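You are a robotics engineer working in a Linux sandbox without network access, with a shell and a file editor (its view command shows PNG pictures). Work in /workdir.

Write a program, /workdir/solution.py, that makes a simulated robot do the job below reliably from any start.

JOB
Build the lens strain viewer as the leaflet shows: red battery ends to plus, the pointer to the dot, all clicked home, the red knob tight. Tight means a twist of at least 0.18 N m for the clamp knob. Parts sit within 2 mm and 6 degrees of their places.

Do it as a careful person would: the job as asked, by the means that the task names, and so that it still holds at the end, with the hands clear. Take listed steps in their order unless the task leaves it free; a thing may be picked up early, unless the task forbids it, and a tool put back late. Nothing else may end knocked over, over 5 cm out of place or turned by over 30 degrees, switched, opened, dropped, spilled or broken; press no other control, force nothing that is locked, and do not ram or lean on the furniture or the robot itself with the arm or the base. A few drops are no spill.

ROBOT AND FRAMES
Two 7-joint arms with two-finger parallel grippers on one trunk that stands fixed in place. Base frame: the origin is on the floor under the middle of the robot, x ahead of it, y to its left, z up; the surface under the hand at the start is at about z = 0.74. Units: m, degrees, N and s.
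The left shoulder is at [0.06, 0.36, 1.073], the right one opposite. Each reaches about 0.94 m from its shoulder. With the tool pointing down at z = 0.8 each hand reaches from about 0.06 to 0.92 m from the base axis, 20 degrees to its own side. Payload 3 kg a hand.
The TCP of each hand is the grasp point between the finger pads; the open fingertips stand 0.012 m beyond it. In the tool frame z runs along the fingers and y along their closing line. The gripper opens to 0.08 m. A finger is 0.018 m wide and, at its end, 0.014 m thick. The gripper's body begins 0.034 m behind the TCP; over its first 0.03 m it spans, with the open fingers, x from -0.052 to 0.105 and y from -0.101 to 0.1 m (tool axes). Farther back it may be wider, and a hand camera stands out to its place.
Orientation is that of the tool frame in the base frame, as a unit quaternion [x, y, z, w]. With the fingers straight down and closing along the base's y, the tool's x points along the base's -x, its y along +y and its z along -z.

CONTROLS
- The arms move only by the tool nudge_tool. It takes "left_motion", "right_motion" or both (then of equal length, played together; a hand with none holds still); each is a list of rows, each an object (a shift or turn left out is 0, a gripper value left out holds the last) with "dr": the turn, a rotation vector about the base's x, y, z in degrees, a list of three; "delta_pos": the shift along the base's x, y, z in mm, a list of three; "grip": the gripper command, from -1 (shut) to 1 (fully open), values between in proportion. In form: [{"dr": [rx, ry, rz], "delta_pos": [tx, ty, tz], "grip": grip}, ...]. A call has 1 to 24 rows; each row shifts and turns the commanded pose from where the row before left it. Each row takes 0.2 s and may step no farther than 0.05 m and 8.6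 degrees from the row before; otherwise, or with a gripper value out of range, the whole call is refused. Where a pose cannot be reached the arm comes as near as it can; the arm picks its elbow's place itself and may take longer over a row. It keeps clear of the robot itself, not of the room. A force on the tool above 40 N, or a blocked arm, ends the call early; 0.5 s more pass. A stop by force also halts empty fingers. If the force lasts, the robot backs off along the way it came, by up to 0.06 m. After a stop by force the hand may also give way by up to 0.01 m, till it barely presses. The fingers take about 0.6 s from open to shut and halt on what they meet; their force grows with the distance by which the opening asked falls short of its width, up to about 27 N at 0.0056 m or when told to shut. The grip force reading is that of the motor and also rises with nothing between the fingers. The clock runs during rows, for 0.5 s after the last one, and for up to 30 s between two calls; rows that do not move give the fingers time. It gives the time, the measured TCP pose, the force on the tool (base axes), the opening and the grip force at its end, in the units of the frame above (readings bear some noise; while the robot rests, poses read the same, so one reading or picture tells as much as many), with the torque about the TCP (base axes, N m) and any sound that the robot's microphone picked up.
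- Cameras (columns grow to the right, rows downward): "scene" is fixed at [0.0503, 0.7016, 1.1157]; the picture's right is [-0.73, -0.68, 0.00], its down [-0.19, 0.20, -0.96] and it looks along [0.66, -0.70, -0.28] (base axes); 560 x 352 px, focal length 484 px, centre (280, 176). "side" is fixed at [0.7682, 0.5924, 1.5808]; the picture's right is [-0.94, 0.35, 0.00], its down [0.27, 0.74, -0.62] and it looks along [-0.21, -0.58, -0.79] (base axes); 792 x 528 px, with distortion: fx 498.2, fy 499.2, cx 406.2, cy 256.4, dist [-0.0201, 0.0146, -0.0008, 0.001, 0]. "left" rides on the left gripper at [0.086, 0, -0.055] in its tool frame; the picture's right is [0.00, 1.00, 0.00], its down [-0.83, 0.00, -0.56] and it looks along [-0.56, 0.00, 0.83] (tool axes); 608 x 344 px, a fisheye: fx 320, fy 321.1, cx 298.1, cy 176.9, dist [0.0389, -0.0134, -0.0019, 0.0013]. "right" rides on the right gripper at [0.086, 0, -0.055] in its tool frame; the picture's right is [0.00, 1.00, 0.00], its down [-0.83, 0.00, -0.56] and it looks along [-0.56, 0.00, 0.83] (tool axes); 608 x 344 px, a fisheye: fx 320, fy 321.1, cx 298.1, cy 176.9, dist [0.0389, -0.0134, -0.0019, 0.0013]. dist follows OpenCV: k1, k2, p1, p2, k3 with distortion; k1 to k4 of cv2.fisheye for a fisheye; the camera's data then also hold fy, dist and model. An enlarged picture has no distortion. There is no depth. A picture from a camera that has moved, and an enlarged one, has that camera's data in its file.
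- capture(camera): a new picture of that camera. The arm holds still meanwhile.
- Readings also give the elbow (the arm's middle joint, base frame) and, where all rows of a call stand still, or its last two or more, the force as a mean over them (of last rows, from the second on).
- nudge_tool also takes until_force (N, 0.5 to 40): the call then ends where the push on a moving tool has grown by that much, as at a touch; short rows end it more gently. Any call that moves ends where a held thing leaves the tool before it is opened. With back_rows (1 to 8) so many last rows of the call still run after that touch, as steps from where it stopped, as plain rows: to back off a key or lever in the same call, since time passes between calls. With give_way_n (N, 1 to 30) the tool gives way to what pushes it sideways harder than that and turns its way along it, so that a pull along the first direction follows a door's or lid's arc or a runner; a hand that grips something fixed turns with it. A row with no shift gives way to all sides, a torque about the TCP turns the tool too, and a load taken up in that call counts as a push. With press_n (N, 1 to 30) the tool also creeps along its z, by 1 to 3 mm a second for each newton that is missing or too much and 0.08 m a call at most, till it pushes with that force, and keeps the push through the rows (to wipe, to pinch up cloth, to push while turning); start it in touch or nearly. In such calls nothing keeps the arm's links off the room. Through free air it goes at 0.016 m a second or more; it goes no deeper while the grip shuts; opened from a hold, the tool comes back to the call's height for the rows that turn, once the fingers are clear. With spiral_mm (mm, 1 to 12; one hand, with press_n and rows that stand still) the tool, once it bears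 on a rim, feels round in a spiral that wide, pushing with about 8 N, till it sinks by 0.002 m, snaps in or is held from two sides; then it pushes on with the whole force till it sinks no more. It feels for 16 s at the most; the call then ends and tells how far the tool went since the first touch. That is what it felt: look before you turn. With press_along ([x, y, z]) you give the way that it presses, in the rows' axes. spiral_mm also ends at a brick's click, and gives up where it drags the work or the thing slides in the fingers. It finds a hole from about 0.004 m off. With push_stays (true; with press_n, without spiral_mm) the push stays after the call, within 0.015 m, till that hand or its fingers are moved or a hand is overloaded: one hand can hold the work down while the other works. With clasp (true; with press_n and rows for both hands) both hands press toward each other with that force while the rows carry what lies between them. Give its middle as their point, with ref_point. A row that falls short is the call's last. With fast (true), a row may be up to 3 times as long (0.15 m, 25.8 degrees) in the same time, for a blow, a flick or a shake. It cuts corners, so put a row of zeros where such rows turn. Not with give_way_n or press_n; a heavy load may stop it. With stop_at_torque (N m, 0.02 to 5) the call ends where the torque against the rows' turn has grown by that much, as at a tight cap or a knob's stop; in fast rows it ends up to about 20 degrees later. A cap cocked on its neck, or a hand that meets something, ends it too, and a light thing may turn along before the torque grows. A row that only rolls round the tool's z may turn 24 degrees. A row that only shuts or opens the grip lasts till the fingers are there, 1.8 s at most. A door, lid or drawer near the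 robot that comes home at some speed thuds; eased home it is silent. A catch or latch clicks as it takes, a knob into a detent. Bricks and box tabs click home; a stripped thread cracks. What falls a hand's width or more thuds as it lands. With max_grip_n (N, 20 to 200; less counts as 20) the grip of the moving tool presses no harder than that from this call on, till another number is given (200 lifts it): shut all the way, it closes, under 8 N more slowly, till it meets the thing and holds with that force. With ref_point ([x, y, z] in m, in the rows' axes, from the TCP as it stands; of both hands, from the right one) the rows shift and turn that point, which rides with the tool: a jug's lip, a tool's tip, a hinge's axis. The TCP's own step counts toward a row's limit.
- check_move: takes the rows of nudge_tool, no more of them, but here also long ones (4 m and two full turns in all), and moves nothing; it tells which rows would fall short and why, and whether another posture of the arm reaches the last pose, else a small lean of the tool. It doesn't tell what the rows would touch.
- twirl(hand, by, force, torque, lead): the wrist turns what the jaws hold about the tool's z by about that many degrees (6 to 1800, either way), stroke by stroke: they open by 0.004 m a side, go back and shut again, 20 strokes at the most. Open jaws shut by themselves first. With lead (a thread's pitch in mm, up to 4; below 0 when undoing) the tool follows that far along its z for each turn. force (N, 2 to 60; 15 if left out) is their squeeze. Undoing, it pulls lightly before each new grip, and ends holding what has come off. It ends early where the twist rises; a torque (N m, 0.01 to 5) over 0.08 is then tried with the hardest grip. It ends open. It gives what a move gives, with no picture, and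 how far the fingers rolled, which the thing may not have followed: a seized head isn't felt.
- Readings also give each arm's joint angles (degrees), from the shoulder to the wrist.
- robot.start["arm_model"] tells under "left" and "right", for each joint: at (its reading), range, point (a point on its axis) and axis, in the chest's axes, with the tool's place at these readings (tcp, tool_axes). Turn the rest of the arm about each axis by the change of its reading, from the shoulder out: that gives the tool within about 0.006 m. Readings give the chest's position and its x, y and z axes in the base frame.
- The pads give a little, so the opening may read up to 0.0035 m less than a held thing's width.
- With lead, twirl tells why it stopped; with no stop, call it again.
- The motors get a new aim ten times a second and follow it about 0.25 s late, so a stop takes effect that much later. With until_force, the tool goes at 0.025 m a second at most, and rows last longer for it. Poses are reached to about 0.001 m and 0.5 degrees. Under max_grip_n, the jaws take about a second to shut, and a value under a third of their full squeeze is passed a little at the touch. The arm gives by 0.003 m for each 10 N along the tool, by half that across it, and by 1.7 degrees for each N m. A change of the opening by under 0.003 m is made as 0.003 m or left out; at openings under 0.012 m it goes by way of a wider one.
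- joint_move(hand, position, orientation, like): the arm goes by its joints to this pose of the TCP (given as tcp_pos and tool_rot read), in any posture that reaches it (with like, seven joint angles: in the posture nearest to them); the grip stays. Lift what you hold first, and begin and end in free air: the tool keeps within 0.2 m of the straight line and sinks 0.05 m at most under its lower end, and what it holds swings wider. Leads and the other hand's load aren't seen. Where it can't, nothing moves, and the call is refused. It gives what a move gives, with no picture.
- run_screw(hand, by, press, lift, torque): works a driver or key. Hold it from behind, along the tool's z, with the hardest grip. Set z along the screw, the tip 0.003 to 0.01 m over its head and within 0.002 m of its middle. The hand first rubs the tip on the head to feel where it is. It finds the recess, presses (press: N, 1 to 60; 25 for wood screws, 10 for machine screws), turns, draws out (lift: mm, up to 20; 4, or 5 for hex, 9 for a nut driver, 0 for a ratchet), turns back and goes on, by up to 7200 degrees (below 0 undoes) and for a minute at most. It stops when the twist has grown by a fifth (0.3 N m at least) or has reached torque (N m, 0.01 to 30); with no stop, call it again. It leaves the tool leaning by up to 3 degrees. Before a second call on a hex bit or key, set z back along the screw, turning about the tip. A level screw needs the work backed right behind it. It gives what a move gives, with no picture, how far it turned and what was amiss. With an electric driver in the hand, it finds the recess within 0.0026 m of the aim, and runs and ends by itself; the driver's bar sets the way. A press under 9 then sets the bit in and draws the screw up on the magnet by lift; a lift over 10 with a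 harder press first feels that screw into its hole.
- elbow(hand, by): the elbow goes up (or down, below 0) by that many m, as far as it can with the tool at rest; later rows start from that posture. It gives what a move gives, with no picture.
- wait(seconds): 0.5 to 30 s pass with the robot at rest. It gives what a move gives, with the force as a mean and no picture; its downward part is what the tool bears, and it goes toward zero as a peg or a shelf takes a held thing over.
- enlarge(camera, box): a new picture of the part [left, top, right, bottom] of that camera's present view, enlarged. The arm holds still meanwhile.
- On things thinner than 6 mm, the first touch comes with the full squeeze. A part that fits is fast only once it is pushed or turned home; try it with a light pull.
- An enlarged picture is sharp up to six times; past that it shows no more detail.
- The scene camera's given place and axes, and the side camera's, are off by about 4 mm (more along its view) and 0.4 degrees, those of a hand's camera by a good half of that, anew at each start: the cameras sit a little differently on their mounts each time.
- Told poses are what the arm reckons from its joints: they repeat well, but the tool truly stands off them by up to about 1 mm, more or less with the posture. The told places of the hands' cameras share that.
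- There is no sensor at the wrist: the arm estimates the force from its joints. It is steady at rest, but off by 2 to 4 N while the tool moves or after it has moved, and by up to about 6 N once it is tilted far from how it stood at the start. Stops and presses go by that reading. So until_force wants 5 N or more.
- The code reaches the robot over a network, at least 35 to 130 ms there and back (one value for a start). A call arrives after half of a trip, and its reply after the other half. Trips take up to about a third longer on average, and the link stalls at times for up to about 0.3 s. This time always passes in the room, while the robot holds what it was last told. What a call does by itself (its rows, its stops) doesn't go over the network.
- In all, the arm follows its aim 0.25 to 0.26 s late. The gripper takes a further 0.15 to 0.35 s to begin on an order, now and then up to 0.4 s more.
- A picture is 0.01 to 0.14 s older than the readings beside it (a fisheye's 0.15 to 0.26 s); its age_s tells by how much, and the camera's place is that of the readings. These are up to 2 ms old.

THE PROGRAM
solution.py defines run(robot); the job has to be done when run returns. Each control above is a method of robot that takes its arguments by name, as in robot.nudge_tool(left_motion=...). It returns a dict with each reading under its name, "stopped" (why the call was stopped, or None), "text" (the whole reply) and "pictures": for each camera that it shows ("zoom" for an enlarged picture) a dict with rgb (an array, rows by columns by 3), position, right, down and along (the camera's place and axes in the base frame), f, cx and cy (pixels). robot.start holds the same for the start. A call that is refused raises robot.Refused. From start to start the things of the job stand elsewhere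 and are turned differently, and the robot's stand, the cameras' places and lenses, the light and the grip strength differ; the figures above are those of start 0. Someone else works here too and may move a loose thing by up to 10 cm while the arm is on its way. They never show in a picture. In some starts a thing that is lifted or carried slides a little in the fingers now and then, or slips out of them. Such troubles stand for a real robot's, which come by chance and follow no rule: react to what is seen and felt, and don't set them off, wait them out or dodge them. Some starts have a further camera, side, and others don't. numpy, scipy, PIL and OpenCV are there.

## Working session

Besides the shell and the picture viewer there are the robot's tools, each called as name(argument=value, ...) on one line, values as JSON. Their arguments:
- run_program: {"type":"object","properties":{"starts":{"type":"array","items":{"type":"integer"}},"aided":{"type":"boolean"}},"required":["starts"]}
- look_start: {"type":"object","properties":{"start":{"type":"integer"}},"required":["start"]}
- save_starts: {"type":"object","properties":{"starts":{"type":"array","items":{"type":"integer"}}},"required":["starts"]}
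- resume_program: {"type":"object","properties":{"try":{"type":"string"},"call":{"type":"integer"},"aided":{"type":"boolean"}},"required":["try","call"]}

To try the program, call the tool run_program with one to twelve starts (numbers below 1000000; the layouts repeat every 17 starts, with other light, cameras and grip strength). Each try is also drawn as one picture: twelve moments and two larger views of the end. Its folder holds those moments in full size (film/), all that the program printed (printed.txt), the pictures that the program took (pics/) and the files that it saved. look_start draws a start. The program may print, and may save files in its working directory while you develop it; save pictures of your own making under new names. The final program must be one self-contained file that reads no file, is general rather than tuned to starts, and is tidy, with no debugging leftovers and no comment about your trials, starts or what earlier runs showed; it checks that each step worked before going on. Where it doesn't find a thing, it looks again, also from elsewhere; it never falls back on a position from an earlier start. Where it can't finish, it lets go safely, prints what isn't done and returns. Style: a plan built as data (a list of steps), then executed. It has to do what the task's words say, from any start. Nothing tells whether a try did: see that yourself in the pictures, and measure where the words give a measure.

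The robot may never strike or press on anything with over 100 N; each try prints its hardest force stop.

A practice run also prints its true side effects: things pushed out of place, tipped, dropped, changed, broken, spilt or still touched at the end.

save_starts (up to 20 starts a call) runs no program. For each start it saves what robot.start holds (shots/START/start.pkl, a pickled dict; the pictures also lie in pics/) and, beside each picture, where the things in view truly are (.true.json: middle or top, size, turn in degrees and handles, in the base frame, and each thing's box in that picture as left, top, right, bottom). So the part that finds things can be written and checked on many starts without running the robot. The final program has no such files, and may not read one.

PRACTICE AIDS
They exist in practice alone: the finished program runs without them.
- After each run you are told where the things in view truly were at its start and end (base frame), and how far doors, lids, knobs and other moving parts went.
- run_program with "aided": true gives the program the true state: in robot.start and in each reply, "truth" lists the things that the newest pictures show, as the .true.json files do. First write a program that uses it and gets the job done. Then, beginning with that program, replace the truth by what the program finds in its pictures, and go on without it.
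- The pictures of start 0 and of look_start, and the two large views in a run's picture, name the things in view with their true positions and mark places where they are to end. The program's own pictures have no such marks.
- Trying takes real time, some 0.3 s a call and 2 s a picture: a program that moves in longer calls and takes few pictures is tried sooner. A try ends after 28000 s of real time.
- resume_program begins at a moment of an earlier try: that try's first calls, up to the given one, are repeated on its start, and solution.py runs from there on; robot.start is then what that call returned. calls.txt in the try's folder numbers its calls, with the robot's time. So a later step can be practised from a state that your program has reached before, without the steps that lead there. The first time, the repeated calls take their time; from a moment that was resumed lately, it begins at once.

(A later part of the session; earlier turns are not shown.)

```bash
cd /workdir; cp dev/old/solution_063.py solution.py; wc -l src/*.py; cat src/k_build.py
```

```text
   260 src/a_geom.py
    77 src/b_models.py
    32 src/c_hand.py
   211 src/d_vision.py
    71 src/e_kinds.py
   315 src/f_find.py
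   248 src/g_arm.py
   115 src/h_room.py
   250 src/i_grip.py
   228 src/j_scout.py
   338 src/k_build.py
    45 src/l_plan.py
  2190 total


# ---------------------------------------------------------------- handling the parts

class Builder(Scout):
    """Carries out the steps of the plan."""

    def __init__(self, robot):
        super().__init__(robot)
        self.fast = set()

    def build(self, step):
        """Does a step, and starts it again after a trouble; tells whether it is done."""
        self.room.lain, self.room.tried = [], []
        for _ in range(8):
            try:
                if self.room.area is None:
                    self.survey()
                arm, hold = self.fetch(step)
                self.insert(arm, step, inverse(self.seat(step)) @ hold.goal)
                return True
            except Trouble as trouble:
                print(f"{step.part}: {trouble}")
                for arm in self.arms:
                    self.free_hand(arm)
                if isinstance(trouble, Lost):
                    break
        return False

    def free_hand(self, arm):
        """Lifts a hand clear and sets down what it holds: on a free spot, or failing that right below."""
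        for way_out in (self.put_aside, self.put_below):
            try:
                if arm.load:
                    self.check_load(arm)
                return way_out(arm)
            except Trouble as trouble:
                print(f"while freeing the {arm.side} hand: {trouble}")

    def check_load(self, arm):
        """Finds out whether a part is gone from the fingers, or has slid past the pads to where it is thinner."""
        arm.open_to(0)
        if arm.gap < 1:
            self.last_seen[arm.load.name], arm.load = arm.tool[:3, 3], None
        elif arm.slipped:
            arm.load = arm.load._replace(T=shift(z=22) @ arm.load.T, width=arm.gap + 0.7)
            self.sight_load(arm)

    def put_aside(self, arm):
        if arm not in self.parked:
            arm.aim = arm.tool
            arm.feel(35 * Z, 15, 5)
        if arm.load:
            errand = Freeing(self.room, arm, arm.load.name, arm.tool[:3, 3])
            goal = errand.goal(inverse(arm.load.T), arm.load.width, -1)[1]
            if goal is None:
                raise Trouble("there is no free spot")
            self.set_down(arm, goal)

    def put_below(self, arm):
        if arm.load:
            arm.feel((TABLE_HEIGHT - arm.tool[2, 3]) * Z, 8, 5)
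            self.let_go(arm)

    # ---- taking a part

    def fetch(self, step):
        """Takes a part with a grip that can build it in. Where it lies badly, it is first set down better."""
        for moves in range(5):
            if any(arm.load for arm in self.arms):
                raise Lost("a hand is not free")
            views = self.locate(step)
            errand, hold = self.choose(step, moves)
            self.pick(errand, hold, views)
            if isinstance(errand, Building):
                return errand.arm, hold
            self.set_down(errand.arm, hold.goal)
        raise Trouble("it does not come to lie so that it can be built in")

    def choose(self, step, moves):
        """The errand to do next with a part, and the hold for it."""
        room, name, seat = self.room, step.part, self.seat(step)
        kind, point = kind_of(name), room.middle(name)
        room.lain.append(room.place(name))
        leans = (0, 0) if step.finish == "screw" else (24 if moves < 3 and kind.shape is not COLUMN else 48, 48)
        errands = []
        for arm in self.arms_for(point):
            errands += [Building(room, arm, name, seat, leans[0]), Moving(room, arm, name, point),
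                        Building(room, arm, name, seat, leans[1])]
        if not self.heading_known:
            errands = [errand for errand in errands if not isinstance(errand, Building)]
        if kind.rests == (0,) and room.place(name)[2, 2] < 0.7:
            errands += [Tipping(room, arm, name, point) for arm in self.arms_for(point)]
        errands += [Freeing(room, arm, name, point) for arm in self.arms_for(point)]
        for margin, errand in product((1, -0.3), errands):
            hold = choose_hold(errand, margin)
            if hold:
                room.tried.append(room.place(name) @ hold.grip)
                return errand, hold
        self.survey()
        raise Trouble("no hand can get at it")

    def pick(self, errand, hold, views):
        room, arm, name = self.room, errand.arm, errand.name
        shape, T = room.things[name]
        way = way_in(T @ hold.grip)
        arm.open_to(hold.opening)
        self.go(arm, shift(*-40 * way) @ T @ hold.grip)
        view = arm.look(room.middle(name), shape.reach + 12)
        check, match = (fit(shape, T, each, (1.5, 0.8, 0.4), (2, 2, 2, 3, 3, 3), others=room.bodies(name))
                        for each in ([view], [view, *views]))
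        if check.share < 0.45 and check.surplus < -10:
            raise Trouble("it is no longer where it was")
        tool = match.T @ hold.grip
        arm.trim(shift(*-40 * way) @ tool, 0.4)
        if arm.feel(40 * way, 8, 4):
            if (tool[:3, 3] - arm.tool[:3, 3]) @ way > 3:
                arm.feel(-40 * way, 15, 5)
                self.survey()
                raise Trouble("the hand met something on its way down")
            arm.slide(-0.8 * way)
        shut = arm.open_to(0)
        arm.rest()
        least = 6 if isinstance(errand, (Freeing, Tipping)) else hold.width - 4.5
        if not (shut and least < arm.gap < hold.width + 2):
            arm.open_to(hold.opening)
            raise Trouble("the fingers did not close on it as planned")
        del room.things[name]
        arm.load = Load(name, shape, inverse(hold.grip), arm.gap + 0.7)
        if arm.feel(25 * Z, 14, 4):
            self.let_go(arm)
            raise Trouble("it did not come up with the hand")

    def sight_load(self, arm):
        """Measures how the part lies in the fingers; tells whether that worked."""
        load, kind = arm.load, kind_of(arm.load.name)
        view = arm.look(apply(arm.tool @ load.T, load.shape.middle), load.shape.reach + 10)
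        slips = [shift(x, 0, z + 6) @ turn(Y, a) @ shift(z=-6)
                 for x, z, a in product((0, -5, 5), (0, -3, 4, 8), (0, -12, 12, -24, 24))]
        match = likeliest([view], kind, [view.tool @ slip @ load.T for slip in slips], self.room.bodies(),
                          (2, 0.4, 2, 0.7, 5, 1), view.tool)
        if match.share < 0.55 or paintwork([view], kind, match.T, self.room.bodies()) < -0.45:
            return False
        T = keyed([view], kind, match.T, []) if kind.shape is DIMMER else None
        spin = 0 if T is None else heading((inverse(match.T) @ T)[:3, 0])
        arm.load = load._replace(T=inverse(view.tool) @ match.T @ turn(Z, spin if abs(spin) > 3 else 0.3 * spin))
        return True

    def let_go(self, arm):
        """Opens the fingers as far as there is space, records the part and lifts the hand off it."""
        load, tool = arm.load, arm.tool
        plays = (play for play in (16, 12, 8, 5) if self.room.hand_space(tool, load.width + play) > 2)
        arm.load = None
        arm.open_to(load.width + next(plays, 3.5))
        arm.rest(3)
        self.room.things[load.name] = (load.shape, tool @ load.T)
        arm.aim = arm.tool
        arm.feel(-32 * way_in(tool), 12, 5)

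    def set_down(self, arm, goal):
        self.go(arm, shift(z=22) @ goal @ inverse(arm.load.T))
        self.sight_load(arm)
        tool = shift(z=22) @ goal @ inverse(arm.load.T)
        if self.room.hand_space(shift(z=-21) @ tool, arm.gap) > 0:
            arm.move([tool], 5)
        if arm.feel(-34 * Z, 6):
            arm.slide(0.5 * Z)
        self.let_go(arm)

    # ---- building it in

    def insert(self, arm, step, spin):
        """Puts the held part into its seat, turned by `spin` about its own z."""
        self.approach(arm, step, spin)
        for attempt, twisted in enumerate((0, 0, 7, -7) if arm.load.shape is LAMP else (0, 0, 0, 0)):
            goal = self.sight_seat(arm, step, spin) @ turn(Z, twisted)
            clicks = self.link.clicks
            if self.lower(arm, step, goal, feeling=attempt > 0):
                done = {"click": self.click_in, "rest": self.rest_in, "screw": self.screw_on}[step.finish]
                if done(arm, step, goal, clicks):
                    return self.confirm(arm, step, goal)
            self.draw_out(arm, step, goal)
        raise Trouble("it does not go into its seat")

    def draw_out(self, arm, step, goal):
        """Lifts the part off its seat again, and makes sure that nothing comes along with it."""
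        arm.aim = arm.tool
        arm.feel((step.entry + 10 - self.height(arm, goal)) * Z, 15, 3)
        if not self.sight_support(arm, step):
            self.put_below(arm)
            raise Trouble(f"the {step.on} did not stay in its place")

    def approach(self, arm, step, spin):
        """Brings the part high over its seat and makes sure of the housing from there."""
        for _ in range(3):
            self.go(arm, shift(z=step.entry + 60) @ self.seat(step) @ spin @ inverse(arm.load.T))
            view = arm.look(self.room.place("housing")[:3, 3], 125)
            held = (arm.load.shape, view.tool @ arm.load.T)
            if self.fit_housing([view], [held]):
                if step.on == "filter arm":
                    self.fit_swivel(view, held)
                return
            self.seek_housing(arm)
        raise Trouble("the housing does not show under the hand")

    def fit_swivel(self, view, held):
        """Measures how far the knob has dragged the filter arm round, within its play on the column."""
        T, others = self.room.place("filter arm"), [*self.room.bodies("filter arm"), held]
        matches = [fit(ARM, T @ turn(Z, a), [view], (2.5, 1.5, 0.8, 0.4), (0.5, 0.5, 0.5, 0.02, 0.02, 3), others=others)
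                   for a in (0, -3, 3)]
        self.room.correct("filter arm", max(matches, key=lambda match: match.share).T)

    def sight_seat(self, arm, step, spin):
        """Holds the part just over its seat, looks at both, and gives the pose at which the part is to end."""
        room = self.room
        for _ in range(3):
            before = arm.load.T
            tool = self.seat(step) @ spin @ inverse(before)
            if room.hand_space(tool, arm.gap) < -1 or room.posture(arm, tool) is None \
                    or (step.finish == "screw" and angle(tool[:3, 2], -Z) > 3):
                raise Trouble("the hand can't bring it home with this grip")
            heights = step.entry + np.arange(12, 61, 3)
            height = next((h for h in heights if room.load_space(arm, shift(z=h) @ tool) > 10), heights[-1])
            stop = arm.follow([shift(z=height) @ tool], 8, until_force=10)
            if stop:
                raise Trouble(f"the hand was stopped over its seat: {stop}")
            arm.rest(1)
            if not self.sight_load(arm):
                raise Trouble("it does not show well in the fingers")
            distance, turned = apart(before, arm.load.T)
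            if distance > 5 or turned > 6:
                continue
            if self.sight_support(arm, step):
                return self.seat(step) @ spin
            self.approach(arm, step, spin)
        raise Trouble(f"the {step.on} does not show well under it")

    def sight_support(self, arm, step):
        """Measures anew the thing that is to take the held part; tells whether it shows about where it was."""
        view = arm.look(self.seat(step)[:3, 3], 90)
        shape, T = self.room.things[step.on]
        match = fit(shape, T, [view], (2.5, 1.5, 0.8, 0.4), (2, 2, 0.5, 0.02, 0.02, 1),
                    others=[*self.room.bodies(step.on), (arm.load.shape, view.tool @ arm.load.T)])
        if match.share > 0.5:
            self.room.correct(step.on, match.T)
        return match.share > 0.5

    @staticmethod
    def height(arm, goal):
        """How far the held part is above its goal."""
        return (arm.tool @ arm.load.T)[2, 3] - goal[2, 3]

    def lower(self, arm, step, goal, feeling):
        """Lowers the part by way of its lead-in till it touches; tells whether its seat has taken it.

        Only the first pose is trimmed, since from there on the part is to follow what it leans on.
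        """
        seat, before = pose(goal[:3, 3], self.room.place(step.on)[:3, :3]), arm.aim
        for number, offset in enumerate(step.lead or [shift(z=step.entry + 2.5)]):
            tool = seat @ offset @ inverse(seat) @ goal @ inverse(arm.load.T)
            if arm.follow([tool @ inverse(before) @ arm.aim], 3, until_force=8) or arm.tool[2, 3] > tool[2, 3] + 2.5:
                return False
            if number == 0:
                arm.trim(tool, free=Z)
            before = tool
        arm.feel(-(step.entry + 4) * Z)
        if feeling and not step.lead and self.height(arm, goal) > step.bite:
            arm.nudge([STILL] * 4, press_n=9, spiral_mm=3, press_along=[0, 0, -1])
            arm.aim = arm.tool
        return self.height(arm, goal) <= step.bite

    def click_in(self, arm, step, goal, clicks):
        """Pushes the part till it clicks: held in the fingers, and failing that with the fingertips on its top."""
        def clicked():
            return self.link.clicks > clicks

        if not arm.press(clicked) and self.sight_load(arm) and not close_to(arm.tool @ arm.load.T, goal, 4.5, 8):
            return False
        self.let_go(arm)
        if not clicked():
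            shape, T = self.room.things[step.part]
            top = np.r_[self.room.middle(step.part)[:2], apply(T, shape.points)[:, 2].max()]
            arm.open_to(0)
            arm.move([frame(top + 30 * Z, -Z, arm.tool[:3, 0])], 10)
            arm.feel(-24 * Z)
            arm.press(clicked)
            arm.feel(32 * Z, 12, 5)
        if clicked():
            self.fast.add(step.part)
        else:
            print(f"{step.part}: pressed in fully, but no click was heard")
        return True

    def rest_in(self, arm, step, goal, clicks):
        if not arm.press(lambda: self.height(arm, goal) < 1.2):
            return False
        self.let_go(arm)
        return True

    def screw_on(self, arm, step, goal, clicks):
        """Runs the knob down till the twist rises at the thread's end, as told by the turns made or by the height."""
        load, arm.load = arm.load, None
        self.fast.add(step.part)
        self.room.things[step.part] = (load.shape, goal)
        tight, turns = False, 0
        for _ in range(6):
            reply = self.link.call("twirl", hand=arm.side, by=900, force=15, torque=KNOB_TORQUE, lead=THREAD_PITCH)
            arm.aim, turns = arm.tool, turns + abs(reply["fingers rolled"]) / 360
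            down = turns > THREAD_TURNS - 1 or (arm.tool @ load.T)[2, 3] - goal[2, 3] < 1.5
            tight = down and "torque asked" in str(reply["stopped"])
            if tight:
                break
        arm.feel(32 * Z, 12, 5)
        if not tight:
            raise Lost("it does not come tight")
        return True

    def confirm(self, arm, step, goal):
        """Makes sure by pictures that the part sits where it should, and records it as built in."""
        room, kind, fast = self.room, kind_of(step.part), step.part in self.fast
        point, doubtful = apply(goal, kind.shape.middle), step.finish == "click" and not fast
        tipped = [shift(*point + 6 * Z) @ turn(axis, a) @ shift(*-point) for axis, a in product((X, Y), (-18, 18))]

        def sits(views, T):
            starts = [T] + [tip @ T for tip in tipped if doubtful]
            match = likeliest(views, kind, starts, room.bodies(step.part), (2, 2, 2, 3, 3, 3))
            pointer = keyed(views, kind, match.T, room.bodies(step.part)) if kind.shape is DIMMER else None
            on_dot = pointer is None or angle(pointer[:3, 0], T[:3, 0]) < 7
            plain = match.share > (0.65 if len(views) == 1 else 0.5)
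            return on_dot and plain and close_to(match.T, T, *((4, 9) if fast else (2.5, 5)))

        if doubtful or not sits([arm.look(point, kind.shape.reach + 15)], goal):
            views = list(self.look_round(arm, point, 200, 110, 2 + doubtful, step.part))
            self.fit_housing(views)
            if not sits(views, self.seat(step)):
                raise (Lost if fast else Trouble)("it does not sit in its seat")
        room.things[step.part] = (kind.shape, self.seat(step))
        room.built.append(step.part)
```

```bash
cd /workdir; cat src/l_plan.py
```

```text
# ---------------------------------------------------------------- the plan, in the leaflet's order

KNOB_TORQUE = 0.27  # N m, with a margin over the 0.18 asked for, since the wrist's reading is rough
THREAD_PITCH, THREAD_TURNS = 1.0, 6


def wall_end_first(side):
    """A battery's way in: its outer end dips in and goes against the wall, so that the other clears the divider."""
    return [shift(0, side * outward, height) @ turn(X, -side * tilt)
            for outward, height, tilt in ((-1, 25, 6), (-1, 14.5, 6), (1.7, 14.5, 6), (1.7, 11.5, 0))]


# on: the thing that takes the part. seat: the part's pose in that thing's frame. entry: how far over the seat the two
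# begin to fit closely. bite: from how far over the seat the part is surely guided. finish: how it goes home.
# lead: the shifts and turns off the seat, in that thing's axes, by which it goes in, unless it goes straight down.
Step = namedtuple("Step", "part on seat entry bite finish lead", defaults=[()])
PLAN = [
    Step("battery 1", "housing", frame((-37, -28.5, -12.5), -Y), 19.5, 9, "click", wall_end_first(-1)),
    Step("battery 2", "housing", frame((-37, 28.5, -12.5), -Y), 19.5, 9, "click", wall_end_first(1)),
    Step("cover", "housing", shift(-37, 0, -3.3) @ turn(Z, 90), 3.3, 2.4, "click"),
    Step("dimmer knob", "housing", shift(33, -66, -0.3) @ turn(Z, 180), 9, 6, "click"),
    Step("lamp", "housing", shift(31, 0, 7.6), 7.8, 6.7, "click"),
    Step("diffuser cup", "housing", shift(31), 7.7, 5, "rest"),
    Step("teal ring", "diffuser cup", shift(z=19), 9, 6, "rest"),
    Step("column", "housing", shift(31, 68, -16.4), 16.4, 12, "click"),
    Step("filter arm", "column", shift(z=96.2) @ turn(Z, -90), 23, 18, "rest"),
    Step("clamp knob", "column", shift(z=120.2), 15, 10, "screw"),
    Step("yellow ring", "filter arm", shift(68, 0, 2), 8, 5, "rest"),
    Step("eyepiece", "yellow ring", shift(z=12), 7, 4, "rest"),
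]


def run(robot):
    builder = Builder(robot)
    for number, step in enumerate(PLAN):
        if not builder.build(step):
            print("Not done:", ", ".join(left.part for left in PLAN[number:]))
            break
        print(f"{step.part}: built in")
    try:
        builder.park()
    except Trouble as trouble:
        print(f"The hands are not back at rest: {trouble}")
```

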